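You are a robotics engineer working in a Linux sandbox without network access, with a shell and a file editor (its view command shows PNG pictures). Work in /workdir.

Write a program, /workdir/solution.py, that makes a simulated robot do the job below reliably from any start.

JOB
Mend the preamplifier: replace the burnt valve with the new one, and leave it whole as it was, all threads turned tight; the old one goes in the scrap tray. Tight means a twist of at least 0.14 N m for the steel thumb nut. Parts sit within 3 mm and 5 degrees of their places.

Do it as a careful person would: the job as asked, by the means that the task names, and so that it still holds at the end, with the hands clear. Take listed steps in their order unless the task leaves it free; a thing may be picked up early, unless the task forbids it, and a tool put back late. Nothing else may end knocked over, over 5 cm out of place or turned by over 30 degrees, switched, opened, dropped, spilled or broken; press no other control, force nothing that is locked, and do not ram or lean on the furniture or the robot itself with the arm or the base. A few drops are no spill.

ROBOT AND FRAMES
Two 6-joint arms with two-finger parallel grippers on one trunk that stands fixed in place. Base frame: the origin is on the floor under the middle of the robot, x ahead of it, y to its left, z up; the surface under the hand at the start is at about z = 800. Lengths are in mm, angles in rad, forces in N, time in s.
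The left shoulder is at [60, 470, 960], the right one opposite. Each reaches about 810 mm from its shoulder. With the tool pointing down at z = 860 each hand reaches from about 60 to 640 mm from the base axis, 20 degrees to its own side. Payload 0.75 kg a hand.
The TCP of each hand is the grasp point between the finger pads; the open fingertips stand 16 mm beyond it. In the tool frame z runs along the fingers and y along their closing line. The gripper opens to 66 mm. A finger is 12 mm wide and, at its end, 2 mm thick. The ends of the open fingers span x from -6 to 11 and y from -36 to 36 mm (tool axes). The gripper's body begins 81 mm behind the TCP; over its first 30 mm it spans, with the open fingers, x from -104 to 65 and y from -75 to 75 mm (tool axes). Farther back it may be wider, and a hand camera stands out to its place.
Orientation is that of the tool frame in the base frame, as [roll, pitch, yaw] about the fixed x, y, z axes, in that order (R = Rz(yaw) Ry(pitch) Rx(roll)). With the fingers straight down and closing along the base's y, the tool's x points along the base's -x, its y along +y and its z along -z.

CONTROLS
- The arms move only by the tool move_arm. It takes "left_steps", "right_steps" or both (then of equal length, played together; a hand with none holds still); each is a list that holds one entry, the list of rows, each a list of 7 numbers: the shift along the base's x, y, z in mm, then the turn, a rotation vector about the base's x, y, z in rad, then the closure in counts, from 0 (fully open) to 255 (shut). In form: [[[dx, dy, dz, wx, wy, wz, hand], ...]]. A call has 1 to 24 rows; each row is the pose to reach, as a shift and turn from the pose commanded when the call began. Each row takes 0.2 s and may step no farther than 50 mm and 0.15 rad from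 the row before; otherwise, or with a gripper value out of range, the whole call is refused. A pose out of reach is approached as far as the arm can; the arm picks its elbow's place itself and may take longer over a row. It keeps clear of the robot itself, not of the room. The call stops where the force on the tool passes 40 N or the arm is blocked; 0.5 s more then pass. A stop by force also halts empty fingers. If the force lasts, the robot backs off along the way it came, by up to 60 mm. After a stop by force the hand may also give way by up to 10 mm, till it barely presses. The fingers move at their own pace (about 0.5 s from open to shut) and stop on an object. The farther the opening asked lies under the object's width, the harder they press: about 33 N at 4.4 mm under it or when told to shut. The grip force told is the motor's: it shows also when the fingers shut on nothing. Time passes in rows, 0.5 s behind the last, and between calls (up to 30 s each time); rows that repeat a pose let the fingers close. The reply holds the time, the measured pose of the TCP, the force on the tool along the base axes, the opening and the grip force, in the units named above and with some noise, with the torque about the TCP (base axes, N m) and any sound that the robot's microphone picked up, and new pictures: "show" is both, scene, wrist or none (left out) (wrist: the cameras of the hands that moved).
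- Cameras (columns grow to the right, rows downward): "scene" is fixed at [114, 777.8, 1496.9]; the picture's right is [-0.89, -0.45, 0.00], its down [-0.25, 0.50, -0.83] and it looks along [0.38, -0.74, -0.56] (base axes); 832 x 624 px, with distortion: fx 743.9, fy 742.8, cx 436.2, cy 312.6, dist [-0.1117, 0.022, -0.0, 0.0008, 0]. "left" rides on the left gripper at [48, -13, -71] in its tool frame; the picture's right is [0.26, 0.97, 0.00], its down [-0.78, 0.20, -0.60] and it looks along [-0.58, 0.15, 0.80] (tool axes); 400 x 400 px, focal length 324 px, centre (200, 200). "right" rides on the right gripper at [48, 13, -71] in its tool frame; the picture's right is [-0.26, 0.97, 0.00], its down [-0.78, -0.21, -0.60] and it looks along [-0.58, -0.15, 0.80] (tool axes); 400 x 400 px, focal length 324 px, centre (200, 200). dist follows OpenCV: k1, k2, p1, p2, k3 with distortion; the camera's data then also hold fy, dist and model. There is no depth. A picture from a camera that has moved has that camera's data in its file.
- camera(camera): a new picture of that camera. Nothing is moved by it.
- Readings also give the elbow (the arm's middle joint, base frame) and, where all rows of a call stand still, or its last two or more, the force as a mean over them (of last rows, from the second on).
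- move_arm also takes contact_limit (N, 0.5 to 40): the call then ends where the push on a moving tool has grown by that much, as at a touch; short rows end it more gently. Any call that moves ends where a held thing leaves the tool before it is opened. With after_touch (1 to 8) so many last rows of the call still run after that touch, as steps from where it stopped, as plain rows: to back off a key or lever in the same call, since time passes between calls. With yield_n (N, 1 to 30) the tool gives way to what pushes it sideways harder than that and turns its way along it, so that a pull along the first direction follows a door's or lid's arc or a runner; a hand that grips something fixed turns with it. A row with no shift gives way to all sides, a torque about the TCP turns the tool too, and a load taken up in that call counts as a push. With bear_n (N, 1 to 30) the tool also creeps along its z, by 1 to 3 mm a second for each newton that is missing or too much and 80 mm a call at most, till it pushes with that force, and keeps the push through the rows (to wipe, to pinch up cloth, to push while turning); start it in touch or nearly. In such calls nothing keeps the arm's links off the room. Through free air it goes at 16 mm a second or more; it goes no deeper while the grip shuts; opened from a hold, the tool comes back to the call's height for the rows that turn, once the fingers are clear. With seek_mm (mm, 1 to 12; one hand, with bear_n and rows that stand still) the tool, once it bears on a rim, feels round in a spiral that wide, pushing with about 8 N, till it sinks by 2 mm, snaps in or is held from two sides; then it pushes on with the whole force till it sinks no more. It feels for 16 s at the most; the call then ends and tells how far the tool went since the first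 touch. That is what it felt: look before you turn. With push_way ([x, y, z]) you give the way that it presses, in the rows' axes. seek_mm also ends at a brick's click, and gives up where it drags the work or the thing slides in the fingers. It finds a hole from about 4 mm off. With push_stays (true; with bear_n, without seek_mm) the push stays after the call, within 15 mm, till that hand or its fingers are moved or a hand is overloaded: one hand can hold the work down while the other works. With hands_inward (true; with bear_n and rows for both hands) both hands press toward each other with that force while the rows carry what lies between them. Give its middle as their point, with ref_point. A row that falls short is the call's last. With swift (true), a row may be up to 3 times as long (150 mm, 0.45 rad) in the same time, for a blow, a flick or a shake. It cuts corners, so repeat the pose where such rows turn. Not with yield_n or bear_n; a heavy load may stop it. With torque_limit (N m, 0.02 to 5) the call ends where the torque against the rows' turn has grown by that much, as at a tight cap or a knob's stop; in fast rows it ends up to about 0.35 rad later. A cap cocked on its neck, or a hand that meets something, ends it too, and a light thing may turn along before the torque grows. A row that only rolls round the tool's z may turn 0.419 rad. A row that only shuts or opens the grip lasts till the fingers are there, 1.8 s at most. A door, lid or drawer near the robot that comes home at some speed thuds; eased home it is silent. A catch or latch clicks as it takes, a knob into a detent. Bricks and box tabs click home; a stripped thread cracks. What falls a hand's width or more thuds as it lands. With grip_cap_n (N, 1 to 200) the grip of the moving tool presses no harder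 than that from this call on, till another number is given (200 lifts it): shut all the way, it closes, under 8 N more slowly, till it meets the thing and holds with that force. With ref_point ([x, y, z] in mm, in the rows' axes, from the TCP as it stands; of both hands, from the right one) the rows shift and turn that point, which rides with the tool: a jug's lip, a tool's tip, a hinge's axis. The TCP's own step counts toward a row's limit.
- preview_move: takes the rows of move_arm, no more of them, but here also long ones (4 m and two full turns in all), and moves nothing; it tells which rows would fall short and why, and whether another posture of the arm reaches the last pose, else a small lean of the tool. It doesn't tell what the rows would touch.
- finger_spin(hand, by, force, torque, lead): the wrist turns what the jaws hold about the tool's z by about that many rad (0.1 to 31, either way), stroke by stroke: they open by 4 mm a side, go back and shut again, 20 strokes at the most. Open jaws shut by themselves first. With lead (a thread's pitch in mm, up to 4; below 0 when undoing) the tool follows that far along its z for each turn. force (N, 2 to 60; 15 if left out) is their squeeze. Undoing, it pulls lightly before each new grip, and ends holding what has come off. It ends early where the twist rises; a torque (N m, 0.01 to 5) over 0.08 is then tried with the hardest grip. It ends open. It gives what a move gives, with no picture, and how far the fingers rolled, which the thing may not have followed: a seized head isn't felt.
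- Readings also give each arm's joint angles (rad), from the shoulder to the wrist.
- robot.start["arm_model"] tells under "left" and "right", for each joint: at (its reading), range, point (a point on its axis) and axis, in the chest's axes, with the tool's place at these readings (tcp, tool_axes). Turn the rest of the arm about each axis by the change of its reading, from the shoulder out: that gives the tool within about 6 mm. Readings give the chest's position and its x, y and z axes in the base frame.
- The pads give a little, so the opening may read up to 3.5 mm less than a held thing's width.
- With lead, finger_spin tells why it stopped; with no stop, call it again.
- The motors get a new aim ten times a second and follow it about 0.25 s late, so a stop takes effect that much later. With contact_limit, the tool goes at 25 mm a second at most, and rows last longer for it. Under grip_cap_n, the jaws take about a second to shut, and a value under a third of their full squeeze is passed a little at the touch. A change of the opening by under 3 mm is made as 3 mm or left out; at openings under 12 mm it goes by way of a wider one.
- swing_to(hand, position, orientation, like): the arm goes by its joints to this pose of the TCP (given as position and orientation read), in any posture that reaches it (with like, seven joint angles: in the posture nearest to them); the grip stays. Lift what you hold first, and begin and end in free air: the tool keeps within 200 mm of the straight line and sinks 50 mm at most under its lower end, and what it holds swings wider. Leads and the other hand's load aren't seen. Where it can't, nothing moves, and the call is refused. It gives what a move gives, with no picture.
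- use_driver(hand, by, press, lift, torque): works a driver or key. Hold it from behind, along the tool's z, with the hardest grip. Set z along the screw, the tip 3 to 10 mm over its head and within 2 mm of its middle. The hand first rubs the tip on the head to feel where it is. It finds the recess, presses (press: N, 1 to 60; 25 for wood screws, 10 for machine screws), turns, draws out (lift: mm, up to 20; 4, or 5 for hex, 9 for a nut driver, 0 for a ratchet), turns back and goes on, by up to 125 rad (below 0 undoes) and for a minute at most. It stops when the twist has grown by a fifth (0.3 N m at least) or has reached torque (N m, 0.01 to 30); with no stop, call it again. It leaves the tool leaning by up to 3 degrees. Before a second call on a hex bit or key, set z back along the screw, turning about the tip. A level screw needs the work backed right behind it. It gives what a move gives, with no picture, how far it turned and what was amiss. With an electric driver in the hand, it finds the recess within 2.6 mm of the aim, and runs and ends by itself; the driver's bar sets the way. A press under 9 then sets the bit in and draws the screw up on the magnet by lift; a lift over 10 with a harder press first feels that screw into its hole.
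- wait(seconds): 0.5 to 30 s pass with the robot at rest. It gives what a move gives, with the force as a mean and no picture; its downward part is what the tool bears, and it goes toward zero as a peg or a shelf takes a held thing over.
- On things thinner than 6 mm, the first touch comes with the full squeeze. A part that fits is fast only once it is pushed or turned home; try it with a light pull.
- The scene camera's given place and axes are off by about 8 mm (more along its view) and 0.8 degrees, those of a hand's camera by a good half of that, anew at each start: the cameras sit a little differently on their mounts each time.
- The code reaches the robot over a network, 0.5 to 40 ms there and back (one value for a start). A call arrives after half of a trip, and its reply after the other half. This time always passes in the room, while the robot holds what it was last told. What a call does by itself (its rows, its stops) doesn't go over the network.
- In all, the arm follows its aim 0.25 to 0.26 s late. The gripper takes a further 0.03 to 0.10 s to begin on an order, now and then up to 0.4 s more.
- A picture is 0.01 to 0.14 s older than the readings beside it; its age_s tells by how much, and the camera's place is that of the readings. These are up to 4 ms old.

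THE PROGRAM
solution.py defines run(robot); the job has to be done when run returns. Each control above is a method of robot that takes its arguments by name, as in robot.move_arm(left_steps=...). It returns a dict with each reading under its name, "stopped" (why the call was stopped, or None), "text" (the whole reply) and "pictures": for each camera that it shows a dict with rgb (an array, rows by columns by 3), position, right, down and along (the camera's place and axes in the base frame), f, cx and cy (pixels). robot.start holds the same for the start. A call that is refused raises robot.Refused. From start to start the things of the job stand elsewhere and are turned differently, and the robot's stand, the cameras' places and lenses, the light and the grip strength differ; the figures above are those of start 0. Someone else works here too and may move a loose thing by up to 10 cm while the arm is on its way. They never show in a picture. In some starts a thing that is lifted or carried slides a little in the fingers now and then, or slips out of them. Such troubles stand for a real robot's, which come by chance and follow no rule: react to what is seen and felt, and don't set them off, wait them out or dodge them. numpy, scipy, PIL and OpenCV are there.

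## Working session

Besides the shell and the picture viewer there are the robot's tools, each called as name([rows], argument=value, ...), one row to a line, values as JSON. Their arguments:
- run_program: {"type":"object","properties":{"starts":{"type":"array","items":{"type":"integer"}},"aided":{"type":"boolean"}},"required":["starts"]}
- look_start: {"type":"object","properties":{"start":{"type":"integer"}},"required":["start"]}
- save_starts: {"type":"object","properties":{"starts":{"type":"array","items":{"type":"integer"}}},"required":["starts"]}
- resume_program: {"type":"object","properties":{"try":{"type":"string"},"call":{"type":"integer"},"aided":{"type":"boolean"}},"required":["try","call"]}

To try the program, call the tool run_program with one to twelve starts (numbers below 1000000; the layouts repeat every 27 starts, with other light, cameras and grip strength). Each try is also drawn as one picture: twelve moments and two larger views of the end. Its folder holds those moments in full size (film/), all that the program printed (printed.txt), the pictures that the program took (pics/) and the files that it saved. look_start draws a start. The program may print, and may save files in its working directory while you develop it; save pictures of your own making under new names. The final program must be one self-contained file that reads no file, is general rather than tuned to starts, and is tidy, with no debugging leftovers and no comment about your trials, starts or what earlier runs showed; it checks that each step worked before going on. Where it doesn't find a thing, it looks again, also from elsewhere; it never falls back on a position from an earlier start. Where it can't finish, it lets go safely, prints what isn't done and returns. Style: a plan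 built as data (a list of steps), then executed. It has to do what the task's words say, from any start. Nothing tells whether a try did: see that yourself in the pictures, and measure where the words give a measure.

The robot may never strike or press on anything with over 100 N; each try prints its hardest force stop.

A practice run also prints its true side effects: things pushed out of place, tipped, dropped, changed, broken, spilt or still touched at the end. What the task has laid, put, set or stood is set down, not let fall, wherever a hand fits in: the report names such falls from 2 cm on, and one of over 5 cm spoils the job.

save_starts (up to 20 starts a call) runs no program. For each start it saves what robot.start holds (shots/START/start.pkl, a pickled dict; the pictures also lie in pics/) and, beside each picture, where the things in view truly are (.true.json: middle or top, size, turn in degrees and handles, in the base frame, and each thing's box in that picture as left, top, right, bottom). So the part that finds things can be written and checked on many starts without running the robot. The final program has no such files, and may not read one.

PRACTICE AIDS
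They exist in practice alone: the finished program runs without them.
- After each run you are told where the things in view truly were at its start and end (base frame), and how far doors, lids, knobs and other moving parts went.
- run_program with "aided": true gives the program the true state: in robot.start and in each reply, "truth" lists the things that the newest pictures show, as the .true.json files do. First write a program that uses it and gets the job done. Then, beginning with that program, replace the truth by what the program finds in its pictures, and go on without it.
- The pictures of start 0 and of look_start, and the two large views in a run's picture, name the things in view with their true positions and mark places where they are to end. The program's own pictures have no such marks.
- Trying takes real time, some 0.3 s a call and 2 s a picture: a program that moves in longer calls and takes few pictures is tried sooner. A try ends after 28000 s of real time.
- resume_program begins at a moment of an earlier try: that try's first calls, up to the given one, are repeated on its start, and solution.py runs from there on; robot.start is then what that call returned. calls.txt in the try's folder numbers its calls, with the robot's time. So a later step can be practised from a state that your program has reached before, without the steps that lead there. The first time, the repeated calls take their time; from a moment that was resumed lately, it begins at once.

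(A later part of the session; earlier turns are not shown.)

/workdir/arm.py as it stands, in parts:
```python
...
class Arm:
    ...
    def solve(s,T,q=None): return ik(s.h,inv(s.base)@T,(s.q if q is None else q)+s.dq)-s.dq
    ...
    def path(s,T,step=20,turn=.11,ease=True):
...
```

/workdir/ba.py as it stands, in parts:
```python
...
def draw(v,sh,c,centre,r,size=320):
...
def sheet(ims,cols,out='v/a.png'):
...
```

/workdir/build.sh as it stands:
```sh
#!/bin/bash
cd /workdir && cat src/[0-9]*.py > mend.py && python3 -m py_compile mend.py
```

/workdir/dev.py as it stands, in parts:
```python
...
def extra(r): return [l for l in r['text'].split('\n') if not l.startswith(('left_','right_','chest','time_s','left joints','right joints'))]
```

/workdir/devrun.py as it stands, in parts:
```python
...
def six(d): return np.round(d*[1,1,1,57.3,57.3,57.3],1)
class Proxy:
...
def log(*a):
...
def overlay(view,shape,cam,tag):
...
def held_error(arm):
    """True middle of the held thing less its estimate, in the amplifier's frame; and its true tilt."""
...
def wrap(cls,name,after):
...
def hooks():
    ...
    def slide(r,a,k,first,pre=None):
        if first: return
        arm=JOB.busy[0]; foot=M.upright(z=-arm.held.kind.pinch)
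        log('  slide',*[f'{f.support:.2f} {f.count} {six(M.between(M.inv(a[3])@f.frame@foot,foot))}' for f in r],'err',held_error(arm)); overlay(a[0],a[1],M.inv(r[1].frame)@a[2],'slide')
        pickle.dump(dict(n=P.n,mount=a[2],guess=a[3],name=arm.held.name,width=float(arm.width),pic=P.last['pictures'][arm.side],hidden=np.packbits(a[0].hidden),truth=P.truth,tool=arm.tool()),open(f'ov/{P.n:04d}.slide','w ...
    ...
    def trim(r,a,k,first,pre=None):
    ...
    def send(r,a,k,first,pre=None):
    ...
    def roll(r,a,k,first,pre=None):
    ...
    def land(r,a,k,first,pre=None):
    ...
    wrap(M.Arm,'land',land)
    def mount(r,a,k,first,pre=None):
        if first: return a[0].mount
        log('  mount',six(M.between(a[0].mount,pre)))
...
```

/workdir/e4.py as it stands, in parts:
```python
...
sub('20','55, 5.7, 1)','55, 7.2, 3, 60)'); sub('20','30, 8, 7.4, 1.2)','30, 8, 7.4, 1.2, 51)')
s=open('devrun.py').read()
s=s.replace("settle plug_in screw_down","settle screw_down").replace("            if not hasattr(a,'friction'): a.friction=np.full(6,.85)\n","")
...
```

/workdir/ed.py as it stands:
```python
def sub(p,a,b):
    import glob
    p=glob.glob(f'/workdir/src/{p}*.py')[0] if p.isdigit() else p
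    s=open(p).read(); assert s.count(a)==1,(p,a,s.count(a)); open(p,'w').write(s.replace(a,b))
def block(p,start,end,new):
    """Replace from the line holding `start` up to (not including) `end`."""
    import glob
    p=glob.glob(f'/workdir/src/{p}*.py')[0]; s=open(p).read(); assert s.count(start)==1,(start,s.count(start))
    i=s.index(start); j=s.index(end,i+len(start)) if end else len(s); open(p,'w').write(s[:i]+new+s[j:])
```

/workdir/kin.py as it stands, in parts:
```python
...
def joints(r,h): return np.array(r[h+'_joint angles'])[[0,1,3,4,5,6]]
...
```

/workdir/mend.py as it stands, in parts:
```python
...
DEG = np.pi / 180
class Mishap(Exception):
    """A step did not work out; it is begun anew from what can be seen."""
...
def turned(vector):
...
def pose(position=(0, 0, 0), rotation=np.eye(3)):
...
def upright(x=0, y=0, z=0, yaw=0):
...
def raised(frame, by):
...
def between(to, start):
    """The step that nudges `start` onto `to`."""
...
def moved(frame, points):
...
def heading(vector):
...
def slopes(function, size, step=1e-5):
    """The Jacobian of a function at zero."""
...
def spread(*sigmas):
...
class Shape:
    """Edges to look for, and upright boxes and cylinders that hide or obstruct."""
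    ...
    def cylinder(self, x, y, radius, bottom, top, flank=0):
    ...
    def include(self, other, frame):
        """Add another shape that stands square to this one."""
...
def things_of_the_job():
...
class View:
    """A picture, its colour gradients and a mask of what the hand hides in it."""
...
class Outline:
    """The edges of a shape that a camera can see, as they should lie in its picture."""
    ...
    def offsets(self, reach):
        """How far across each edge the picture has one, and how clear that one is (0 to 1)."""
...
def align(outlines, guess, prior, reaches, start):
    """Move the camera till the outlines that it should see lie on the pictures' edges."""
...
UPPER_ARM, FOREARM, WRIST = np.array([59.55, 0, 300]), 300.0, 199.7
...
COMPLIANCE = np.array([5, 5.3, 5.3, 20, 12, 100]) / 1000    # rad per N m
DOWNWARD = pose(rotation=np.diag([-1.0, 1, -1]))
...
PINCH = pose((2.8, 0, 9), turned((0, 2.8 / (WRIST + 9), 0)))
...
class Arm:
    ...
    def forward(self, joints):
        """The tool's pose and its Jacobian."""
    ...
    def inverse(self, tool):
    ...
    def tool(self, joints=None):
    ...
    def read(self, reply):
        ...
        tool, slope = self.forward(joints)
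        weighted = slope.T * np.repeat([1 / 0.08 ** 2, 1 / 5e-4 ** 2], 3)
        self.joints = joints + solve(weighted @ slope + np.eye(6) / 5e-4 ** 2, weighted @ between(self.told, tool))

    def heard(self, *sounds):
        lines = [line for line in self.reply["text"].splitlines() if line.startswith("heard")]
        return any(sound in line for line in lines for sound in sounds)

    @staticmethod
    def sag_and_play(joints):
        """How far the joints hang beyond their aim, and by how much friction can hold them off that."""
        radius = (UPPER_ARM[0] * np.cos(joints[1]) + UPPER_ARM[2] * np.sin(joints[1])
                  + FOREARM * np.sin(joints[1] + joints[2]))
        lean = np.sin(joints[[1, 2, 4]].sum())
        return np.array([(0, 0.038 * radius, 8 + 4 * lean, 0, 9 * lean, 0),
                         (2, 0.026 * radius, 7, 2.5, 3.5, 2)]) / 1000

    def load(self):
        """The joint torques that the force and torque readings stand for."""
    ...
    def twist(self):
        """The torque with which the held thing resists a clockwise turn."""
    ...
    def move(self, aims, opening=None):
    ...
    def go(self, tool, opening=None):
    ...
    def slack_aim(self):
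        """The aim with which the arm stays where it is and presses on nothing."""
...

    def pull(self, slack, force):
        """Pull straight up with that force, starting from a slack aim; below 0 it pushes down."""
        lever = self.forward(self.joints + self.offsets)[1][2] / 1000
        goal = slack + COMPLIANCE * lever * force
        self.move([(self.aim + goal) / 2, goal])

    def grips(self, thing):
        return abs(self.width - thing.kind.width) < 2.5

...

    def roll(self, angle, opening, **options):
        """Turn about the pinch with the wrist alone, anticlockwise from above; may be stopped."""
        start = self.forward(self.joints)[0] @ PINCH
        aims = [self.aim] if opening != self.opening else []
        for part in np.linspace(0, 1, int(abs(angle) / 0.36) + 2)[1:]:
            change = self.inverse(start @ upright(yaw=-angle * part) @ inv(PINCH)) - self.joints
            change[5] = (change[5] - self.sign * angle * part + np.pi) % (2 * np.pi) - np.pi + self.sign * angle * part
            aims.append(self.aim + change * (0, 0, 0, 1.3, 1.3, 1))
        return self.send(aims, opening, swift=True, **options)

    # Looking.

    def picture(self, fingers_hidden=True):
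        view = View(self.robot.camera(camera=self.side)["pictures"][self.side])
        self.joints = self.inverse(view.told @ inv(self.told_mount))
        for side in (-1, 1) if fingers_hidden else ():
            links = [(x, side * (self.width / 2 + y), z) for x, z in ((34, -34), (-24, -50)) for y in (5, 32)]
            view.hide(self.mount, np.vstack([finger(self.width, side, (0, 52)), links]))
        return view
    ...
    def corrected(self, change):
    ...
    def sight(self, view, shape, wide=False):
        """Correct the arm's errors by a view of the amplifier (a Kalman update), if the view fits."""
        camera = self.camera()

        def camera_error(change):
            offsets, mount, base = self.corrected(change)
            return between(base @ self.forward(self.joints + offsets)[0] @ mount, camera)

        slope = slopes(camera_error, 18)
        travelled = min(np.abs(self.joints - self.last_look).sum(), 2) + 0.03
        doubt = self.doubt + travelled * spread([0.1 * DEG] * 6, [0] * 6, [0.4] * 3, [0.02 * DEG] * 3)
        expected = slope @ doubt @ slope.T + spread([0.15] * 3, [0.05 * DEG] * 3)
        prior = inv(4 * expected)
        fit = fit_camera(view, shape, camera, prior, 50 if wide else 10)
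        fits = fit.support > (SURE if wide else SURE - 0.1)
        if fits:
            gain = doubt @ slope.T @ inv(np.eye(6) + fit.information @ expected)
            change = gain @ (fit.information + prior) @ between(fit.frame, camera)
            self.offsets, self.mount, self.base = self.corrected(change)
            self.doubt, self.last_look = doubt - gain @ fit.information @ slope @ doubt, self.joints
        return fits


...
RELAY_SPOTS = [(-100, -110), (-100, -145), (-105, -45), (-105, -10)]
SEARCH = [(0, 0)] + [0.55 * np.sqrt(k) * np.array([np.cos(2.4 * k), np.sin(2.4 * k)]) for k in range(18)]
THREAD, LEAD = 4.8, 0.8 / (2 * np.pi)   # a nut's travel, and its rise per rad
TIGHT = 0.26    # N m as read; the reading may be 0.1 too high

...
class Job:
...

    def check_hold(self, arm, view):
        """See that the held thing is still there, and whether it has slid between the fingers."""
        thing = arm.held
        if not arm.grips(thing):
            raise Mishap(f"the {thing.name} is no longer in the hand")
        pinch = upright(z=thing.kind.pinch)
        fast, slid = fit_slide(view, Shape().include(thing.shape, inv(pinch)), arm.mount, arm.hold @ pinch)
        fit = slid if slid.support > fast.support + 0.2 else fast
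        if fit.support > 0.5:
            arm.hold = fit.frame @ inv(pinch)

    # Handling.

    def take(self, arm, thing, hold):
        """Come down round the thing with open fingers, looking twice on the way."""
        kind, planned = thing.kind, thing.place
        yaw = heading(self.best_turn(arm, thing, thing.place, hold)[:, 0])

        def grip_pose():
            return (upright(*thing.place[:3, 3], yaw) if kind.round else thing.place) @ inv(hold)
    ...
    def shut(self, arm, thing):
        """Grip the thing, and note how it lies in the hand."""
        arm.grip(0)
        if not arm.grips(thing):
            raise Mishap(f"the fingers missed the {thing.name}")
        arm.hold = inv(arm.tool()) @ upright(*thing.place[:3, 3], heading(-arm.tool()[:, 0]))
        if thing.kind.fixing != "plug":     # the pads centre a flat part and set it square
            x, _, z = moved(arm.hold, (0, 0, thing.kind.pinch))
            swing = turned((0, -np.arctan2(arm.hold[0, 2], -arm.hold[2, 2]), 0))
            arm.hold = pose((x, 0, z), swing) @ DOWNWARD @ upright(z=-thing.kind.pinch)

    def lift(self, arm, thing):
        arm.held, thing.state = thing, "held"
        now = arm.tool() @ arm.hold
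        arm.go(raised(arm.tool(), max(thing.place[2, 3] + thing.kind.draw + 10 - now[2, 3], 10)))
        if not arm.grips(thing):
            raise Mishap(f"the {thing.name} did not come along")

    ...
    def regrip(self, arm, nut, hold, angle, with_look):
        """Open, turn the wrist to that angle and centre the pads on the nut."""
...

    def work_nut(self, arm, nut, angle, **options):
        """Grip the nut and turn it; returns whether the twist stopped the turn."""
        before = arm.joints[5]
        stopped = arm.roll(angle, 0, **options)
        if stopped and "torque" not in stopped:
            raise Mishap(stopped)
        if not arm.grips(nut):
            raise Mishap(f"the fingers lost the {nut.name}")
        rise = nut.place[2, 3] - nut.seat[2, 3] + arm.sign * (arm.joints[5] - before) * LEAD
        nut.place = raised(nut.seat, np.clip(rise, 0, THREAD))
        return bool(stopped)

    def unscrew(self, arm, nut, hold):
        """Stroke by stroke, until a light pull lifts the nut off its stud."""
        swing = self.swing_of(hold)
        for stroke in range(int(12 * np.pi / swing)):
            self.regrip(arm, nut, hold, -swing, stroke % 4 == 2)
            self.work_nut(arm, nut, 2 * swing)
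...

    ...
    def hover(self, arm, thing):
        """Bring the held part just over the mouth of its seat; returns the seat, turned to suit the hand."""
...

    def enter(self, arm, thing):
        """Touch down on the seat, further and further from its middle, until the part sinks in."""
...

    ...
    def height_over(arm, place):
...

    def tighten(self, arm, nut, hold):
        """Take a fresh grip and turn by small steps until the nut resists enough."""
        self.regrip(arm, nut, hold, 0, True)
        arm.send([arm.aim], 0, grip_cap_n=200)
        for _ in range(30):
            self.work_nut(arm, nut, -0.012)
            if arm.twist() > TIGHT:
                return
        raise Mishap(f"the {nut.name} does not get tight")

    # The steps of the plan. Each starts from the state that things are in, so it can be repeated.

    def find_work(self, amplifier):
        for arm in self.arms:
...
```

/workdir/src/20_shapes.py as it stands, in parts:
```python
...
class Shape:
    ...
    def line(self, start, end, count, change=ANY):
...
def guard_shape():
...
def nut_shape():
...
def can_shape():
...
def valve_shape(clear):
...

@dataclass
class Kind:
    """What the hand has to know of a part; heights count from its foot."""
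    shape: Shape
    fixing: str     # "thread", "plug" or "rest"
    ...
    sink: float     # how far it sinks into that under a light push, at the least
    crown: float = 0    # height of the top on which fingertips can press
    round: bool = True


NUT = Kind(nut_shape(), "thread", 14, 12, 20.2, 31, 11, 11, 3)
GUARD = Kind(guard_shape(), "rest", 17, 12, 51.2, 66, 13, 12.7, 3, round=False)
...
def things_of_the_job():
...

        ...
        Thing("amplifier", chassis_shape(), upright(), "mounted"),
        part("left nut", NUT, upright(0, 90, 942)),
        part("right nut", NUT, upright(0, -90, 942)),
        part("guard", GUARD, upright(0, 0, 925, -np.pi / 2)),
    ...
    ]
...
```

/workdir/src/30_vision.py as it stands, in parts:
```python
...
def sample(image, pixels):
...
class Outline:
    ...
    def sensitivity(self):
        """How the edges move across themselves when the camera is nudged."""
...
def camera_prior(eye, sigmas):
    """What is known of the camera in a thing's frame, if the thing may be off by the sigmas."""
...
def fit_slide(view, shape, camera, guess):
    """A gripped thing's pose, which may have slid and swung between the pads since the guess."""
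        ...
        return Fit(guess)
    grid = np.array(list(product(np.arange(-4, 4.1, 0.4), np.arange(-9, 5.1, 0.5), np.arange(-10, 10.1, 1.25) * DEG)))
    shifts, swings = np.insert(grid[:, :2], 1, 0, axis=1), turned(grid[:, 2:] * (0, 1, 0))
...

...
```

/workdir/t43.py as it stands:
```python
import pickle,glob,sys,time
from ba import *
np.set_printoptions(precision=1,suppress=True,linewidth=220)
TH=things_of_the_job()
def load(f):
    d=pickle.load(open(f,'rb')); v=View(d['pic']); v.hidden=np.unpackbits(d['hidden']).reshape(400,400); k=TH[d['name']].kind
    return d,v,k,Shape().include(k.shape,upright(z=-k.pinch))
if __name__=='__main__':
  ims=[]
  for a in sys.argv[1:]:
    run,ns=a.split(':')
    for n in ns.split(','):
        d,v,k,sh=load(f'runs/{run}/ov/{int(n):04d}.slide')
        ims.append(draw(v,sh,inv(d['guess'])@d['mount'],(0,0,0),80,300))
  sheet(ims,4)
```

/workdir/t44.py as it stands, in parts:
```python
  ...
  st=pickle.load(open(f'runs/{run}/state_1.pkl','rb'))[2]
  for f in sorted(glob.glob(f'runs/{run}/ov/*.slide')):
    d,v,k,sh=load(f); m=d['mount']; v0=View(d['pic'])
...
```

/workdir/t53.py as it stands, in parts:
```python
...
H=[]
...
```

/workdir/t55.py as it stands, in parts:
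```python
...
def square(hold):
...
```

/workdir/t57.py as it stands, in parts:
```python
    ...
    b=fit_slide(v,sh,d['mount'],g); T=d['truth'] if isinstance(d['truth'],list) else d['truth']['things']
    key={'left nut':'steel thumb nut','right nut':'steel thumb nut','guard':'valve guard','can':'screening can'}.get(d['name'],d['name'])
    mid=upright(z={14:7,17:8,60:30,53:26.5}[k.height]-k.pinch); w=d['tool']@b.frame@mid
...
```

View /workdir/v/a.png

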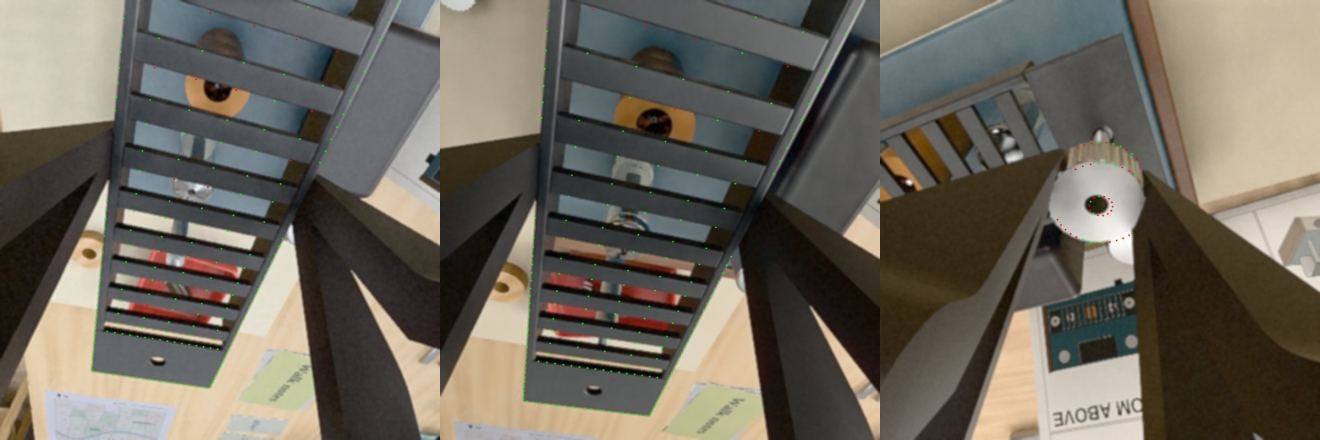

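```bash
cd /workdir; cat > t59.py <<'E'
import pickle,sys,glob,os
from mend import *
from scipy.optimize import least_squares
np.set_printoptions(precision=2,suppress=True,linewidth=220)
TH=things_of_the_job()
def meas(run):
    f=f'runs/{run}/meas.pkl'
    if os.path.exists(f): return pickle.load(open(f,'rb'))
    job=pickle.load(open(f'runs/{run}/state_1.pkl','rb'))[2]; out=[]
    for g in sorted(glob.glob(f'runs/{run}/ov/*.amp')):
        d=pickle.load(open(g,'rb'))
        if d['fit'].support<.55: continue
        arm=job.arms[d['side']=='right']; v=View(d['pic']); v.hidden=np.unpackbits(d['hidden']).reshape(400,400); sh=Shape()
        for n in d['mounted']:
            if 'nut' not in n and 'valve' not in n: sh.include(TH[n].shape,TH[n].seat if TH[n].seat is not None else np.eye(4))
            elif 'nut' in n: sh.cylinder(0,TH[n].seat[1,3],12,940,962)
            else: sh.cylinder(0,0,11,866,915)
        P=inv(spread([3]*3,[.02]*3)); fit=align(lambda at:[Outline(v,sh,at)],d['cam'],P,(3,2,2,2),d['cam'])
        if fit.information is None: continue
        w,U=np.linalg.eigh(fit.information+1e-9*np.eye(6)); 
        out.append(dict(n=d['n'],side=d['side'],q=arm.inverse(v.told@inv(arm.told_mount)),frame=fit.frame,info=fit.information,count=fit.count,sup=fit.support))
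    pickle.dump(out,open(f,'wb')); return out
def feats(q):
    up=UPPER_ARM[0]*np.cos(q[1])+UPPER_ARM[2]*np.sin(q[1]); fo=FOREARM*np.sin(q[1]+q[2]); le=np.sin(q[[1,2,4]].sum())
    return up,fo,le
def solve_run(run,side,extra,show=False):
    M=[m for m in meas(run) if m['side']==side]; arm=pickle.load(open(f'runs/{run}/state_1.pkl','rb'))[2].arms[side=='right']; N=len(M)
    L=[]
    for m in M:
        C=inv(m['info']+inv(spread([30]*3,[.2]*3)))+spread([.1]*3,[.03*DEG]*3); L.append(np.linalg.cholesky(inv(C)).T)
    o0=arm.offsets.copy(); ne=len(extra[1])
    def cam(x,m,i):
        off,mount,base=arm.corrected(x[:18]); s=x[18+ne:].reshape(-1,3).cumsum(0)[i]
        return upright(s[0],s[1],0,s[2])@base@extra[0](arm,m['q']+off,x[18:18+ne])@mount
    walk=np.array([[.05,.05,.0003] if m['n']<30 else [1,1,.004] for m in M])
    def res(x):
        return np.r_[np.concatenate([l@between(m['frame'],cam(x,m,i)) for i,(m,l) in enumerate(zip(M,L))]),(x[:6]+o0)/(2*DEG),x[6:9]/.3,x[9:12]/(.35*DEG),x[12:15]/(15,15,4),x[15:18]/(.4*DEG,.4*DEG,2*DEG),x[18:18+ne]/extra[1],x[18+ne:]/walk.ravel()]
    x=np.zeros(18+ne+3*N); 
    for it in range(2):
        r=res(x); J=slopes(lambda d:res(x+d),len(x)); x=x-np.linalg.lstsq(J,r,rcond=None)[0]
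    r=res(x); sd=np.sqrt(np.diag(inv(J.T@J)))
    print(run,side,N,extra[2],'chi2',round(r@r),'meas',round(r[:6*N]@r[:6*N]),x[18:18+ne],sd[18:18+ne],'basez',round(moved(arm.corrected(x[:18])[2],(450,100,900))[2]-900,1))
    if show:
        for i,m in enumerate(M): print(m['n'],m['count'],cam(x,m,i)[:3,3].round(),between(m['frame'],cam(x,m,i))*[1,1,1,57,57,57],round(r[6*i:6*i+6]@r[6*i:6*i+6]))
none=(lambda a,q,e:a.forward(q)[0],np.zeros(0),'none')
def flex(a,q,e):
    up,fo,le=feats(q); return a.forward(q+np.array([0,e[0]*(up+fo-450)/450,e[1]*(fo-280)/280+e[2]*le,0,e[3]*le,0])*DEG)[0]
FLEX=(flex,np.array([1.5,1.5,1,1.]),'flex')
if __name__=='__main__':
  for run in sys.argv[1:]:
    for e in (none,FLEX): solve_run(run,'left',e)
E
time python3 t59.py 030_start13 030_start19 030_start6 030_start24
```

```text
030_start13 left 36 none chi2 187 meas 138 [] [] basez -0.4
030_start13 left 36 flex chi2 162 meas 117 [-0.58 -0.69  0.88 -0.7 ] [0.25 0.5  0.24 0.41] basez 1.6
030_start19 left 29 none chi2 91 meas 52 [] [] basez -6.6
030_start19 left 29 flex chi2 85 meas 51 [-0.35 -0.11 -0.35 -0.02] [0.2  0.23 0.58 0.83] basez -4.4
030_start6 left 24 none chi2 113 meas 67 [] [] basez -1.5
030_start6 left 24 flex chi2 96 meas 54 [-0.14 -0.56  0.93  0.24] [0.19 0.3  0.7  0.75] basez 0.2
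030_start24 left 26 none chi2 115 meas 80 [] [] basez 2.9
030_start24 left 26 flex chi2 108 meas 73 [-0.15 -1.07  0.49  0.23] [0.19 0.58 0.58 0.82] basez 4.1
real	0m15.816s
user	0m17.188s
sys	0m0.252s
```

```bash
cd /workdir; cat > t60.py <<'E'
from t59 import *
from t43 import load
from t55 import square
import copy
RUNS=['030_start13','030_start19','030_start6','030_start24']
def slides(run):
    f=f'runs/{run}/sl.pkl'
    if os.path.exists(f): return pickle.load(open(f,'rb'))
    job=pickle.load(open(f'runs/{run}/state_1.pkl','rb'))[2]; out=[]
    for g in sorted(glob.glob(f'runs/{run}/ov/*.slide')):
        d,v,k,sh=load(g); v.hidden[:]=0; b=fit_slide(v,sh,d['mount'],square(d['guess'])); T=d['truth'] if isinstance(d['truth'],list) else d['truth']['things']
        key={'left nut':'steel thumb nut','right nut':'steel thumb nut','guard':'valve guard','can':'screening can'}.get(d['name'],d['name'])
        mid=b.frame@upright(z={14:7,17:8,60:30,53:26.5}[k.height]-k.pinch); t=[t['centre'][2] for t in T if t['name']==key and 'centre' in t]
        if t and d['mount'][1,3]<0 and b.support>.4: out.append(dict(n=d['n'],name=d['name'],q=job.left.inverse(v.told@inv(job.left.told_mount)),p=(inv(d['mount'])@mid)[:3,3],z=min(t,key=lambda z:abs(z-(d['tool']@mid)[2,3]))))
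    pickle.dump(out,open(f,'wb')); return out
def replay(run,qj,qz,qt,fl,ft,flexsd,scale=1):
    M=[m for m in meas(run) if m['side']=='left']; arm=pickle.load(open(f'runs/{run}/state_1.pkl','rb'))[2].left; S=slides(run)
    P=spread(np.array([1.5,1.2,1.5,3,3,2.5])*DEG,[.12]*3,[.35*DEG]*3,15,15,4,np.array([.4,.4,2])*DEG,np.array([1,1,1,1])*flexsd+1e-6); x=np.zeros(22); x0=x.copy(); x[:6]=-arm.offsets*0
    def cam(x,q):
        off,mount,base=arm.corrected(x[:18]); return base@flex(arm,q+off,x[18:])@mount
    ll=0; last=M[0]['q']; ez=[]
    for m in sorted(M+S,key=lambda m:(m['n'],'z' in m)):
        if 'z' in m: ez.append((m['name'],m['z']-moved(cam(x,m['q']),m['p'])[2])); continue
        tr=min(np.abs(m['q']-last).sum(),2)+.03; last=m['q']
        P=P+tr*spread([qj*DEG]*6,[0]*6,0,0,qz,qt*DEG,qt*DEG,0,[0]*4)+spread([0]*12,*((.05,.05,0,0,0,.0003) if m['n']<30 else (1,1,0,0,0,.004)),[0]*4)
        c=cam(x,m['q']); H=slopes(lambda d:between(cam(x+d,m['q']),c),22); R=inv(m['info']*scale+inv(spread([30]*3,[.2]*3)))+spread([fl]*3,[ft*DEG]*3)
        Sg=H@P@H.T+R; e=between(m['frame'],c); K=P@H.T@inv(Sg); x=x+K@e; P=P-K@H@P
        if m['n']>30: ll+=e@solve(Sg,e)+np.linalg.slogdet(Sg)[1]
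    return ll,ez
if __name__=='__main__':
  for par in [(.1,.4,.02,.15,.05,0),(.05,.2,.02,.15,.05,0),(.02,.1,.01,.15,.05,0),(.0,.0,.0,.15,.05,0),(.02,.1,.01,.3,.05,0),(.02,.1,.01,.15,.05,.5),(0,0,0,.15,.05,.5),(.02,.1,.01,.05,.02,.5),(.05,0,0,.15,.05,0)]:
    R=[replay(r,*par) for r in RUNS]; z=np.array([e for r in R for n,e in r[1] if 'valve' not in n]); zv=np.array([e for r in R for n,e in r[1] if 'new' in n])
    print(par,round(sum(r[0] for r in R)),'z',z.mean().round(2),z.std().round(2),'valve',zv.mean().round(2),zv.std().round(2))
    if par in((.1,.4,.02,.15,.05,0),(.02,.1,.01,.15,.05,.5)):
        for r in R: print('   ',' '.join(f'{n[:2]}{e:.1f}' for n,e in r[1]))
E
time python3 t60.py
```

```text
(0.1, 0.4, 0.02, 0.15, 0.05, 0) -2500 z 0.19 1.48 valve -0.44 1.71
    le-1.1 ri-1.0 gu-1.2 ca-0.4 bu1.3 ne1.3 ne0.1 ne1.9 ne1.2 ca1.3 ca0.1 gu2.9 gu2.6 gu3.1 gu2.2
    le1.0 ri1.8 gu0.2 ca-1.0 ne-1.9 ne-3.0 ne-2.2 ne-2.6
    le-0.6 gu0.4 ca0.6 bu-0.3 ca-0.6 ca-0.4 gu0.9 gu2.2
    le-2.7 ri-0.6 gu-0.6 ca-1.3 bu-0.1 ne0.3 ne0.5 ca-1.0 ca-1.5
(0.05, 0.2, 0.02, 0.15, 0.05, 0) -2593 z 0.17 1.41 valve -0.52 1.68
(0.02, 0.1, 0.01, 0.15, 0.05, 0) -2618 z 0.2 1.28 valve -0.69 1.58
(0.0, 0.0, 0.0, 0.15, 0.05, 0) -2616 z 0.14 1.15 valve -0.84 1.34
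(0.02, 0.1, 0.01, 0.3, 0.05, 0) -2605 z 0.21 1.27 valve -0.69 1.57
(0.02, 0.1, 0.01, 0.15, 0.05, 0.5) -2632 z 0.16 1.21 valve -0.6 1.64
    le-0.9 ri-1.6 gu-1.3 ca0.7 bu1.2 ne1.3 ne0.1 ne1.1 ne1.0 ca0.5 ca-0.0 gu1.8 gu1.5 gu2.3 gu1.7
    le1.0 ri2.1 gu0.7 ca-1.2 ne-1.9 ne-3.0 ne-2.5 ne-2.8
    le-0.4 gu0.7 ca0.1 bu-0.6 ca0.2 ca0.1 gu0.5 gu1.8
    le-2.2 ri-0.5 gu-0.6 ca-1.1 bu0.0 ne0.2 ne0.5 ca-0.4 ca-1.2
(0, 0, 0, 0.15, 0.05, 0.5) -2639 z 0.14 1.13 valve -0.75 1.4
(0.02, 0.1, 0.01, 0.05, 0.02, 0.5) -2640 z 0.14 1.23 valve -0.6 1.64
(0.05, 0, 0, 0.15, 0.05, 0) -2595 z 0.2 1.42 valve -0.55 1.68
real	0m22.133s
user	0m20.714s
sys	0m1.881s
```

```bash
cd /workdir; cat > t61.py <<'E'
from t59 import *
def dmeas(run,side='left'):
    """per sighting: linear system in (camera nudge, f scale, k1, bright-side bias)"""
    job=pickle.load(open(f'runs/{run}/state_1.pkl','rb'))[2]; out=[]; M={m['n']:m for m in meas(run) if m['side']==side}
    for g in sorted(glob.glob(f'runs/{run}/ov/*.amp')):
        d=pickle.load(open(g,'rb'))
        if d['n'] not in M or d['side']!=side: continue
        m=M[d['n']]; v=View(d['pic']); v.hidden=np.unpackbits(d['hidden']).reshape(400,400); sh=Shape()
        for n in d['mounted']:
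            if 'nut' not in n and 'valve' not in n: sh.include(TH[n].shape,TH[n].seat if TH[n].seat is not None else np.eye(4))
            elif 'nut' in n: sh.cylinder(0,TH[n].seat[1,3],12,940,962)
            else: sh.cylinder(0,0,11,866,915)
        o=Outline(v,sh,m['frame']); off,w=o.offsets(2); u=o.pixels-v.centre; rad=(u*o.normals).sum(1)
        p=o.pixels+off[:,None]*o.normals; step=(sample(v.tone,(p+2*o.normals)[:,None])-sample(v.tone,(p-2*o.normals)[:,None]))[:,0].mean(-1)
        A=np.c_[o.sensitivity(),rad/100,rad*(u**2).sum(1)/v.focal**2/100,-step]; t=.25*w/(1+(off/.7)**2)**2
        out.append((m,A.T@(t[:,None]*A),A.T@(t*off)))
    return out,job.arms[side=='right']
def fit(run,sd):
    D,arm=dmeas(run); N=len(D); o0=arm.offsets.copy()
    walk=np.array([[.05,.05,.0003] if m['n']<30 else [1,1,.004] for m,_,_ in D])
    def cams(x):
        off,mount,base=arm.corrected(x[:18]); S=x[21:].reshape(-1,3).cumsum(0)
        return np.concatenate([np.r_[between(upright(s[0],s[1],0,s[2])@base@arm.forward(m['q']+off)[0]@mount,m['frame']),x[18:21]] for s,(m,_,_) in zip(S,D)])
    n=21+3*N; x=np.zeros(n); sig=np.r_[[2*DEG]*6,[.3]*3,[.35*DEG]*3,15,15,4,.4*DEG,.4*DEG,2*DEG,sd,walk.ravel()]; mu=np.r_[-o0,np.zeros(n-6)]
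    I=block_diag(*[d[1] for d in D]); b=np.concatenate([d[2] for d in D])
    for it in range(2):
        c=cams(x); J=slopes(lambda d:cams(x+d),n); Hh=J.T@I@J+np.diag(sig**-2.); x=x+solve(Hh,J.T@(b-I@c)-(x-mu)/sig**2)
    c=cams(x); print(run,'cost',round(c@I@c-2*b@c+(((x-mu)/sig)**2).sum()),'f%,k1%,bias',x[18:21],np.sqrt(np.diag(inv(Hh)))[18:21],'basez',round(moved(arm.corrected(x[:18])[2],(450,100,900))[2]-900,1),'f',round(View(pickle.load(open(sorted(glob.glob(f'runs/{run}/ov/*.amp'))[0],'rb'))['pic']).focal,1))
for run in sys.argv[1:]:
    for sd in ((1e-4,1e-4,1e-4),(2,1e-4,1e-4),(2,5,1)): fit(run,sd)
E
python3 t61.py 030_start13 030_start19 030_start6 030_start24
```

```text
030_start13 cost 236 f%,k1%,bias [-0.  0.  0.] [0. 0. 0.] basez -0.1 f 323.5
030_start13 cost 230 f%,k1%,bias [-0.34  0.    0.  ] [0.14 0.   0.  ] basez -0.9 f 323.5
030_start13 cost 224 f%,k1%,bias [-0.45  0.54  0.  ] [0.15 0.24 0.05] basez -0.4 f 323.5
030_start19 cost 111 f%,k1%,bias [0. 0. 0.] [0. 0. 0.] basez -7.2 f 323.5
030_start19 cost 111 f%,k1%,bias [0.04 0.   0.  ] [0.15 0.   0.  ] basez -7.2 f 323.5
030_start19 cost 107 f%,k1%,bias [0.02 0.23 0.11] [0.16 0.28 0.06] basez -6.8 f 323.5
030_start6 cost 144 f%,k1%,bias [-0. -0. -0.] [0. 0. 0.] basez -2.0 f 323.5
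030_start6 cost 143 f%,k1%,bias [-0.14 -0.   -0.  ] [0.13 0.   0.  ] basez -1.9 f 323.5
030_start6 cost 143 f%,k1%,bias [-0.13 -0.03 -0.01] [0.16 0.29 0.06] basez -2.0 f 323.5
030_start24 cost 147 f%,k1%,bias [-0.  0.  0.] [0. 0. 0.] basez 3.0 f 323.5
030_start24 cost 133 f%,k1%,bias [-0.51  0.    0.  ] [0.14 0.   0.  ] basez 1.3 f 323.5
030_start24 cost 125 f%,k1%,bias [-0.58  0.53  0.1 ] [0.15 0.26 0.06] basez 1.9 f 323.5
```

```bash
cd /workdir; cat > t62.py <<'E'
from t43 import *
from t55 import square
d,v,k,sh=load('runs/030_start19/ov/0287.slide'); v.hidden[:]=0; b=fit_slide(v,sh,d['mount'],square(d['guess'])); eye=inv(b.frame)@d['mount']; ims=[]
for dz in (0,1.2,2.4):
    e=eye.copy(); e[:3,3]*=1+dz/e[2,3]
    f=align(lambda at:[Outline(v,sh,at)],e,camera_prior(e,(1,.25,.01,.4*DEG,3*DEG,.3*DEG)),(3,2,2,1.5),e); print(dz,f.support,f.frame[:3,3])
    ims.append(draw(v,sh,f.frame,(0,0,6),85,420))
sheet(ims,3)
E
python3 t62.py;  awk '$1>=268 && $1<=310' runs/030_start19/trace.txt | cut -c1-150 | sed 's/  */ /g'
```

```text
0 0.6111037407205434 [-47.4 -11.   86. ]
1.2 0.6477832796122458 [-48.5 -11.2  87. ]
2.4 0.562239730309839 [-49.9 -11.2  87.7]
 268 444 sight right 0.71 115 [-0. 0.2 0.3 0. -0. 0. ] at [ -3.9 -234.6 1061.4]
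 268 444 tray True (array([ 53.7, -221.5, 815. ]), 91) [([440.0, -55.0, 828.0], 90.0, 0)]
 268 444 STEP 6 put_on new valve
 272 456 thing 0.71 94 [ 5.2 -2.6 -0.1 -0. 0. -0. ]
 274 457 thing 0.71 96 [-0.1 0.1 0.2 -0. 0. -0. ]
 276 460 trim [ 0.9 1.1 -3.7 0.4 -0. 0. ] -> [-0.3 0.4 0.8 0. 0.1 -0.1] 2 True
 281 466 trim [-0.5 1.4 -1.3 0.2 0.3 -0.1] -> [ 0.2 -0.1 0.8 -0.1 0.1 0.1] 4 True
 282 467 take new valve left pinch [ -74.4 -213. 844.9] yaw -60 tilt 0 [ 5. -10. 1.6] 30.0 [([310.0, -45.0, 846.0], 90.0, 0)]
 283 468 shut new valve left pinch [ -74.5 -213. 845. ] yaw -60 tilt 0 [ 1.3 -2.4 1.5] 19.1 
 284 469 lift new valve left pinch [ -74.8 -212.8 863.3] yaw -60 tilt 0 [ 1. -1.1 -7.2] 19.1 
 287 476 sight left 0.81 137 [ 0.2 0.8 0.2 -0. -0. -0.1] at [ 2.2 0.5 947.1]
 287 476 slide 0.72 71 [0. 0.1 0.1 0. 0. 0. ] 0.74 67 [ 0.1 0.1 0.5 0.1 -0.7 -0. ] [([389.0, 168.0, 937.0], 92.0, 1)] est [384.3 169.6 915.8
 289 477 sight left 0.82 105 [-0. 0. 0.1 -0. -0. 0. ] at [ 2. -0.6 918.7]
 289 477 slide 0.69 71 [-0. 0.1 -0.1 -0. -0. 0. ] 0.74 69 [ 0. 0.1 -0.2 -0. -0. 0. ] [([389.0, 167.0, 908.0], 92.0, 0)] est [384.3 168.7
 290 479 hover new valve left pinch [ 0. -0.7 900.1] yaw -60 tilt 0 [1.4 0.2 3.7] 19.1 
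 292 481 trim [-0.2 -0. 5.8 0.1 -0.1 -0. ] -> [ 0.4 -0.7 3.8 0.1 -0.1 -0. ] 2 True
 293 483 land 5.8 [-0.3 0. 9.1] [-1. 1.7 7.8]
 294 484 pull -9 [ -0. -0.6 895.4] [ 4.9 -4.3 11.9] 19.1 lifting -9.7
 296 486 trim [ 0.2 0.2 8. -0.1 0.2 0.5] -> [ 0.8 -0.8 3.6 -0.1 0.2 0.4] 1 True
 297 487 land 5.6 [ 0.4 -0.6 8.9] [-2.1 1.8 8.8]
 298 488 pull -9 [ 0.8 -1.2 895.3] [ 3.6 -3.8 11.8] 19.1 lifting -10.0
 301 492 trim [ 0.9 -1.3 6. -0. -0. 0.2] -> [ 0.7 -0.8 3.6 -0.2 -0.1 0.3] 2 True
 302 493 land 5.6 [ 0.3 -0.7 8.6] [-7.2 6. 6.3]
 303 494 pull -9 [ 0.7 -1.2 894.9] [ 4.1 -2.9 13.5] 19.1 lifting -11.7
 310 502 trim [ 0.1 0.2 7.9 -0. -0.1 -0.2] -> [ 0.3 -1.2 3.8 -0. 0.2 0.1] 6 False
```

View /workdir/v/a.png

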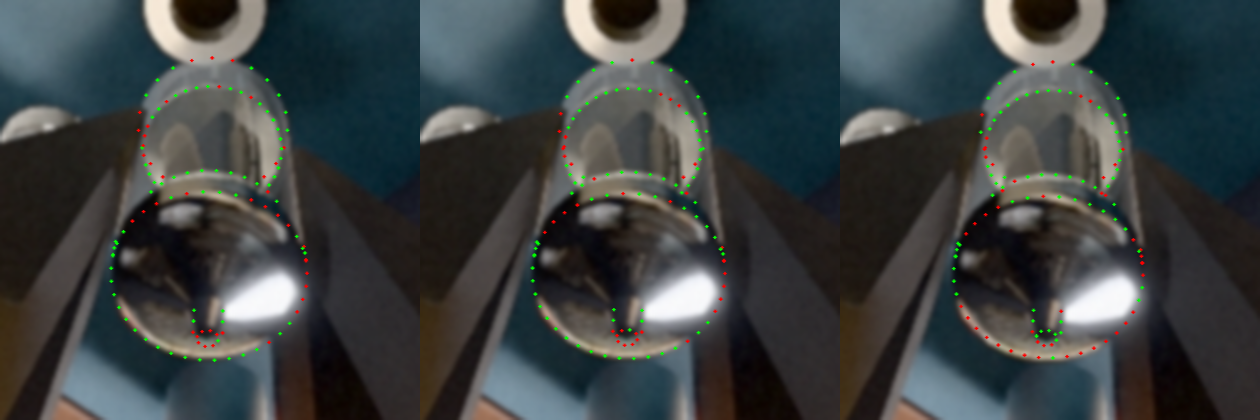

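```bash
cd /workdir; python3 - <<'E'
from ed import *
sub('30','np.arange(-9, 5.1, 0.5)','np.arange(-9, 7.1, 0.5)')
sub('40','spread([0.1 * DEG] * 6, [0] * 6, [0.4] * 3, [0.02 * DEG] * 3)','spread([0.02 * DEG] * 6, [0] * 6, 0.4, 0.4, 0.1, np.array([0.01, 0.01, 0.05]) * DEG)')
# look: returns an unmasked view on request is not needed; check_hold clears the mask
block('50','    def check_hold(self, arm, view):','    # Handling.','''    def check_hold(self, arm, view):
        """See that the held thing is still there, and whether it has slid between the fingers."""
        thing = arm.held
        if not arm.grips(thing):
            raise Mishap(f"the {thing.name} is no longer in the hand")
        pinch = upright(z=thing.kind.pinch)
        view.hidden[:] = 0      # the thing stands in front of the fingers
        fit = fit_slide(view, Shape().include(thing.shape, inv(pinch)), arm.mount, arm.hold @ pinch)
        if fit.support > 0.42:
            arm.hold = fit.frame @ inv(pinch)

''')
block('50','        arm.hold = inv(arm.tool()) @ upright(*thing.place[:3, 3], heading(-arm.tool()[:, 0]))','    def lift(','''        hold = inv(arm.tool()) @ upright(*thing.place[:3, 3], heading(-arm.tool()[:, 0]))
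        x, _, z = moved(hold, (0, 0, thing.kind.pinch))     # the pads centre it and set it square
        swing = turned((0, -np.arctan2(hold[0, 2], -hold[2, 2]), 0))
        arm.hold = pose((x, 0, z), swing) @ DOWNWARD @ upright(z=-thing.kind.pinch)

''')
block('50','    def enter(self, arm, thing):','    @staticmethod\n    def height_over','''    def touch(self, arm, thing, mouth):
        """Set the held part down there with a light push; returns how far above it it rests."""
        arm.trim(mouth @ inv(arm.hold), arm.hold, 0.55, 4, (3 if thing.kind.round else 0.3) * DEG, 6)
        arm.land(self.height_over(arm, mouth) + 2)
        for _ in range(3):
            height = self.height_over(arm, mouth)
            arm.pull(arm.slack_aim(), -9)
            if self.height_over(arm, mouth) > height - 1.5:
                break
        return self.height_over(arm, mouth)

    def enter(self, arm, thing):
        """Touch down on the seat, further and further from its middle, until the part sinks in."""
        kind, mouth = thing.kind, raised(self.hover(arm, thing), thing.kind.mouth)
        if kind.rim:    # the camera tells distance poorly, so feel how high the rim is
            error = self.touch(arm, thing, mouth @ pose((0, kind.rim, 0)))
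            if abs(error) > 8:
                raise Mishap(f"the {thing.name} does not meet its seat")
            arm.hold = inv(arm.tool()) @ raised(arm.tool() @ arm.hold, -error)
            arm.go(raised(mouth @ pose((0, kind.rim, 0)), 6) @ inv(arm.hold))
        for x, y in SEARCH:
            if self.touch(arm, thing, mouth @ pose((x, y, 0))) < -kind.sink:
                return
            arm.go(raised(mouth @ pose((x, y, 0)), 6) @ inv(arm.hold))
        raise Mishap(f"the {thing.name} does not go onto its seat")

''')
sub('50','SEARCH = [(0, 0)] + [0.55 * np.sqrt(k) * np.array([np.cos(2.4 * k), np.sin(2.4 * k)]) for k in range(18)]',
 '# Offsets to try on a seat; wider across the pads, where a part can slide, than along their closing line.\nSEARCH = [np.sqrt(k) * np.array([0.95 * np.cos(2.4 * k), 0.5 * np.sin(2.4 * k)]) for k in range(18)]')
sub('20','''    crown: float = 0    # height''','''    rim: float = 0      # how far aside of its seat it can be set down on the rim
    crown: float = 0    # height''')
block('20','NUT = Kind(','\n\n@dataclass\nclass Thing','''NUT = Kind(nut_shape(), "thread", 14, 12, 20.2, 31, 11, 11, 3, rim=5)
GUARD = Kind(guard_shape(), "rest", 17, 12, 51.2, 66, 13, 12.7, 5, round=False)
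CAN = Kind(can_shape(), "plug", 60, 46, 27.1, 44, 55, 7.2, 3, crown=60)
OLD_VALVE = Kind(valve_shape(clear=False), "plug", 53, 34, 19.1, 34, 8, 7.4, 1.3)
NEW_VALVE = Kind(valve_shape(clear=True), "plug", 53, 24, 19.1, 30, 8, 7.4, 1.3, rim=5, crown=51)
''')
# strokes
block('40','    def pull(self, slack, force):','    def grips(','''    def pulling(self, force):
        """The change of aim that pulls straight up with that force; below 0 it pushes down."""
        return COMPLIANCE * self.forward(self.joints + self.offsets)[1][2] * force / 1000

    def pull(self, slack, force):
        goal = slack + self.pulling(force)
        self.move([(self.aim + goal) / 2, goal])

''')
block('40','    def roll(self, angle, opening, **options):','    # Looking.','''    def roll(self, angle, opening, aim=None, **options):
        """Turn about the pinch with the wrist alone, anticlockwise from above; may be stopped."""
        start, aim = self.forward(self.joints)[0] @ PINCH, self.aim if aim is None else aim
        aims = [aim] if opening != self.opening else []
        for part in np.linspace(0, 1, int(abs(angle) / 0.36) + 2)[1:]:
            change = self.inverse(start @ upright(yaw=-angle * part) @ inv(PINCH)) - self.joints
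            change[5] = (change[5] - self.sign * angle * part + np.pi) % (2 * np.pi) - np.pi + self.sign * angle * part
            aims.append(aim + change * (0, 0, 0, 1.3, 1.3, 1))
        return self.send(aims, opening, swift=True, **options)

''')
block('50','    def work_nut(','    def unscrew(','''    def work_nut(self, arm, nut, angle, **options):
        """Grip the nut and turn it; returns whether the twist stopped the turn."""
        before = arm.joints[5]
        stopped = arm.roll(angle, 0, arm.slack_aim() + arm.pulling(-3), **options)  # else the pads climb
        if stopped and "torque" not in stopped:
            raise Mishap(stopped)
        if not arm.grips(nut):
            raise Mishap(f"the fingers lost the {nut.name}")
        rise = nut.place[2, 3] - nut.seat[2, 3] + arm.sign * (arm.joints[5] - before) * LEAD
        nut.place = raised(nut.seat, np.clip(rise, 0, THREAD))
        return bool(stopped)

''')
block('50','    def tighten(self','    # The steps of the plan','''    def tighten(self, arm, nut, hold):
        """Take a fresh grip and turn by small steps until the nut resists enough, twice in a row."""
        self.regrip(arm, nut, hold, 0, True)
        arm.send([arm.slack_aim() + arm.pulling(-3)], 0, grip_cap_n=200)
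        twists = [0]
        while abs(arm.joints[5]) < 1 and arm.grips(nut) and len(twists) < 60:
            arm.roll(-COMPLIANCE[5] * np.clip(TIGHT + 0.05 - twists[-1], 0.01, 0.3), 0)
            twists.append(arm.twist())
            if min(twists[-2:]) > TIGHT:
                return
        raise Mishap(f"the {nut.name} does not get tight")

''')
sub('50','TIGHT = 0.26 ','TIGHT = 0.28 ')
s=open('devrun.py').read()
s=s.replace("""*[f'{f.support:.2f} {f.count} {six(M.between(M.inv(a[3])@f.frame@foot,foot))}' for f in r],'err',held_error(arm)); overlay(a[0],a[1],M.inv(r[1].frame)@a[2],'slide')""","""f'{r.support:.2f} {six(M.between(M.inv(a[3])@r.frame@foot,foot))}','err',held_error(arm)); overlay(a[0],a[1],M.inv(r.frame)@a[2],'slide')""")
s=s.replace("    def mount(r,a,k","    def touch(r,a,k,first,pre=None):\n        if not first: log('  touch',round(r,1),six(M.between(M.inv(a[3])@a[1].tool()@a[1].hold,np.eye(4))),'seat',(a[1].tool()@a[1].hold)[:2,3]-a[2].seat[:2,3])\n    wrap(M.Job,'touch',touch)\n    def mount(r,a,k")
open('devrun.py','w').write(s)
E
./build.sh; for r in 030_start6 030_start13; do grep -E "set_down|take " runs/$r/trace.txt | cut -c1-190| sed 's/  */ /g'; done; ls runs/030_start6/film
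```

```text
 38 72 take left nut left pinch [ -0.2 89.9 954.9] yaw -44 tilt 0 [-2.8 2.3 -1.7] 31.1 [([390.0, 155.0, 949.0], -90.0, 0)]
 104 188 set_down left nut left pinch [-102. 190.1 846.6] yaw -105 tilt 1 [-0.2 0.7 -7.9] 31.3 [([281.0, 255.0, 822.0], -74.0, 0)]
 118 210 take right nut right pinch [ -0.2 -89.8 951.5] yaw 53 tilt 2 [ 9.7 13. 3.9] 30.7 [([281.0, 255.0, 822.0], -74.0, 0), ([391.0, -22.0, 949.0], -88.0, 0)]
 192 332 set_down right nut right pinch [-103.1 11.8 857.4] yaw 90 tilt 1 [ 0.8 1.3 -4. ] 31.5 [([281.0, 256.0, 822.0], -74.0, 0), ([282.0, 74.0, 822.0], 24.0, 0)]
 203 353 take guard left pinch [ -0.4 0.5 938.3] yaw -90 tilt 0 [ 1.7 -0.6 0.6] 65.9 [([388.0, 68.0, 933.0], -88.0, 0)]
 214 369 set_down guard left pinch [ 14.3 250. 851.6] yaw -90 tilt 0 [ 0.3 -0.1 -7.6] 65.9 [([395.0, 317.0, 823.0], -88.0, 0)]
 221 379 take can left pinch [ -0.1 -0.4 905.8] yaw -60 tilt 0 [ 5. -6.1 1.4] 44.1 [([388.0, 68.0, 891.0], -88.0, 0)]
 233 395 set_down can left pinch [-98.7 249.6 892.8] yaw -45 tilt 1 [ 0.2 0.1 -6.5] 44.1 [([281.0, 314.0, 845.0], -74.0, 0)]
 245 411 take burnt valve left pinch [ -0. 0.2 895.8] yaw -59 tilt 0 [-1.9 1.9 -1. ] 34.0 [([388.0, 68.0, 889.0], -88.0, 0)]
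 262 431 set_down burnt valve left pinch [-100.4 -109.6 886.4] yaw -75 tilt 1 [ 1.3 -3.6 -5.6] 34.0 [([292.0, -46.0, 841.0], -103.0, 0)]
 275 452 take burnt valve right pinch [ -98.1 -110.3 847.7] yaw 90 tilt 0 [0.6 1.1 0.6] 34.0 [([292.0, -46.0, 841.0], -103.0, 0)]
 296 481 take new valve right pinch [ -84.4 -210.3 844. ] yaw 44 tilt 16 [0.7 1.5 2.2] 30.0 [([310.0, -145.0, 846.0], 90.0, 0)]
 330 528 take can left pinch [-99.6 249.7 860.2] yaw -45 tilt 0 [-2.9 2. 0.1] 44.1 [([281.0, 314.0, 845.0], -74.0, 0)]
 358 565 take guard left pinch [ 13.9 249. 825.7] yaw -90 tilt 0 [ 3.1 -1. 0.9] 65.9 [([395.0, 317.0, 823.0], -88.0, 0)]
 38 74 take left nut left pinch [ 0.3 90.3 954.7] yaw -27 tilt 0 [ 3.8 -1.5 1.7] 31.0 [([490.0, 255.0, 949.0], -90.0, 0), ([490.0, 75.0, 949.0], -90.0, 0)]
 100 182 set_down left nut left pinch [-97.9 191.3 845.9] yaw 15 tilt 0 [-0.2 1.1 -7.5] 31.5 [([388.0, 353.0, 822.0], 38.0, 0), ([490.0, 76.0, 949.0], -89.0, 0)]
 108 193 take right nut left pinch [ -0. -90.4 952.2] yaw -43 tilt 10 [ 10.6 -10.7 4.4] 31.0 [([490.0, 76.0, 949.0], -89.0, 0)]
 175 292 take right nut left pinch [ -0.7 -90.6 955.2] yaw -43 tilt 10 [-0.4 0.3 -0.1] 31.0 [([487.0, 75.0, 952.0], 125.0, 0)]
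 217 356 set_down right nut left pinch [-102.3 250.9 852.2] yaw -15 tilt 4 [ 0. 1. -8.2] 31.3 [([388.0, 353.0, 822.0], 38.0, 0), ([387.0, 415.0, 822.0], 42.0, 0)]
 226 368 take guard left pinch [ 0.4 -0.1 936.7] yaw -90 tilt 0 [-1.4 0.5 0.9] 66.0 [([486.0, 166.0, 933.0], -91.0, 0)]
 238 385 set_down guard left pinch [ 16.2 248.2 849.9] yaw -90 tilt 1 [ 1. 0.7 -7.1] 66.0 [([508.0, 414.0, 823.0], -91.0, 0)]
 248 398 take can left pinch [ -0.1 0.2 904.7] yaw -60 tilt 0 [ 8.6 -5.7 1.4] 44.0 [([485.0, 165.0, 891.0], -91.0, 0)]
 262 418 set_down can left pinch [-101. 311.7 893.7] yaw 0 tilt 0 [ 0.3 -1. -7.9] 44.0 [([386.0, 476.0, 845.0], -32.0, 0)]
 274 435 take burnt valve left pinch [ 0.3 0.3 895.3] yaw -60 tilt 0 [ 4.5 -3.2 1.5] 34.0 [([486.0, 165.0, 889.0], -91.0, 0)]
 292 456 set_down burnt valve left pinch [-101.4 -110.1 887.9] yaw -60 tilt 3 [ 0.2 -0.7 -7.3] 34.0 [([384.0, 55.0, 841.0], -90.0, 0)]
 307 480 take burnt valve right pinch [ -99.8 -111.8 846.6] yaw 75 tilt 13 [ 3.8 7. -0.5] 34.0 [([384.0, 55.0, 841.0], -90.0, 0)]
 336 527 take new valve left pinch [ -74.5 -209.1 844.5] yaw -61 tilt 10 [ 9.4 -13.9 1.8] 30.0 [([410.0, -45.0, 846.0], 90.0, 0)]
 573 811 take can left pinch [-101.5 311.4 860. ] yaw 0 tilt 0 [3.6 0.1 0.8] 44.0 [([386.0, 476.0, 845.0], -32.0, 0)]
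 672 931 take guard left pinch [ 19.7 249.1 826.1] yaw -90 tilt 0 [-5.7 0.5 -1.3] 66.0 [([508.0, 414.0, 823.0], -91.0, 0)]
00_0s.png
01_31s.png
02_65s.png
03_88s.png
04_111s.png
05_143s.png
06_194s.png
07_243s.png
08_304s.png
09_388s.png
10_505s.png
11_610s.png
```

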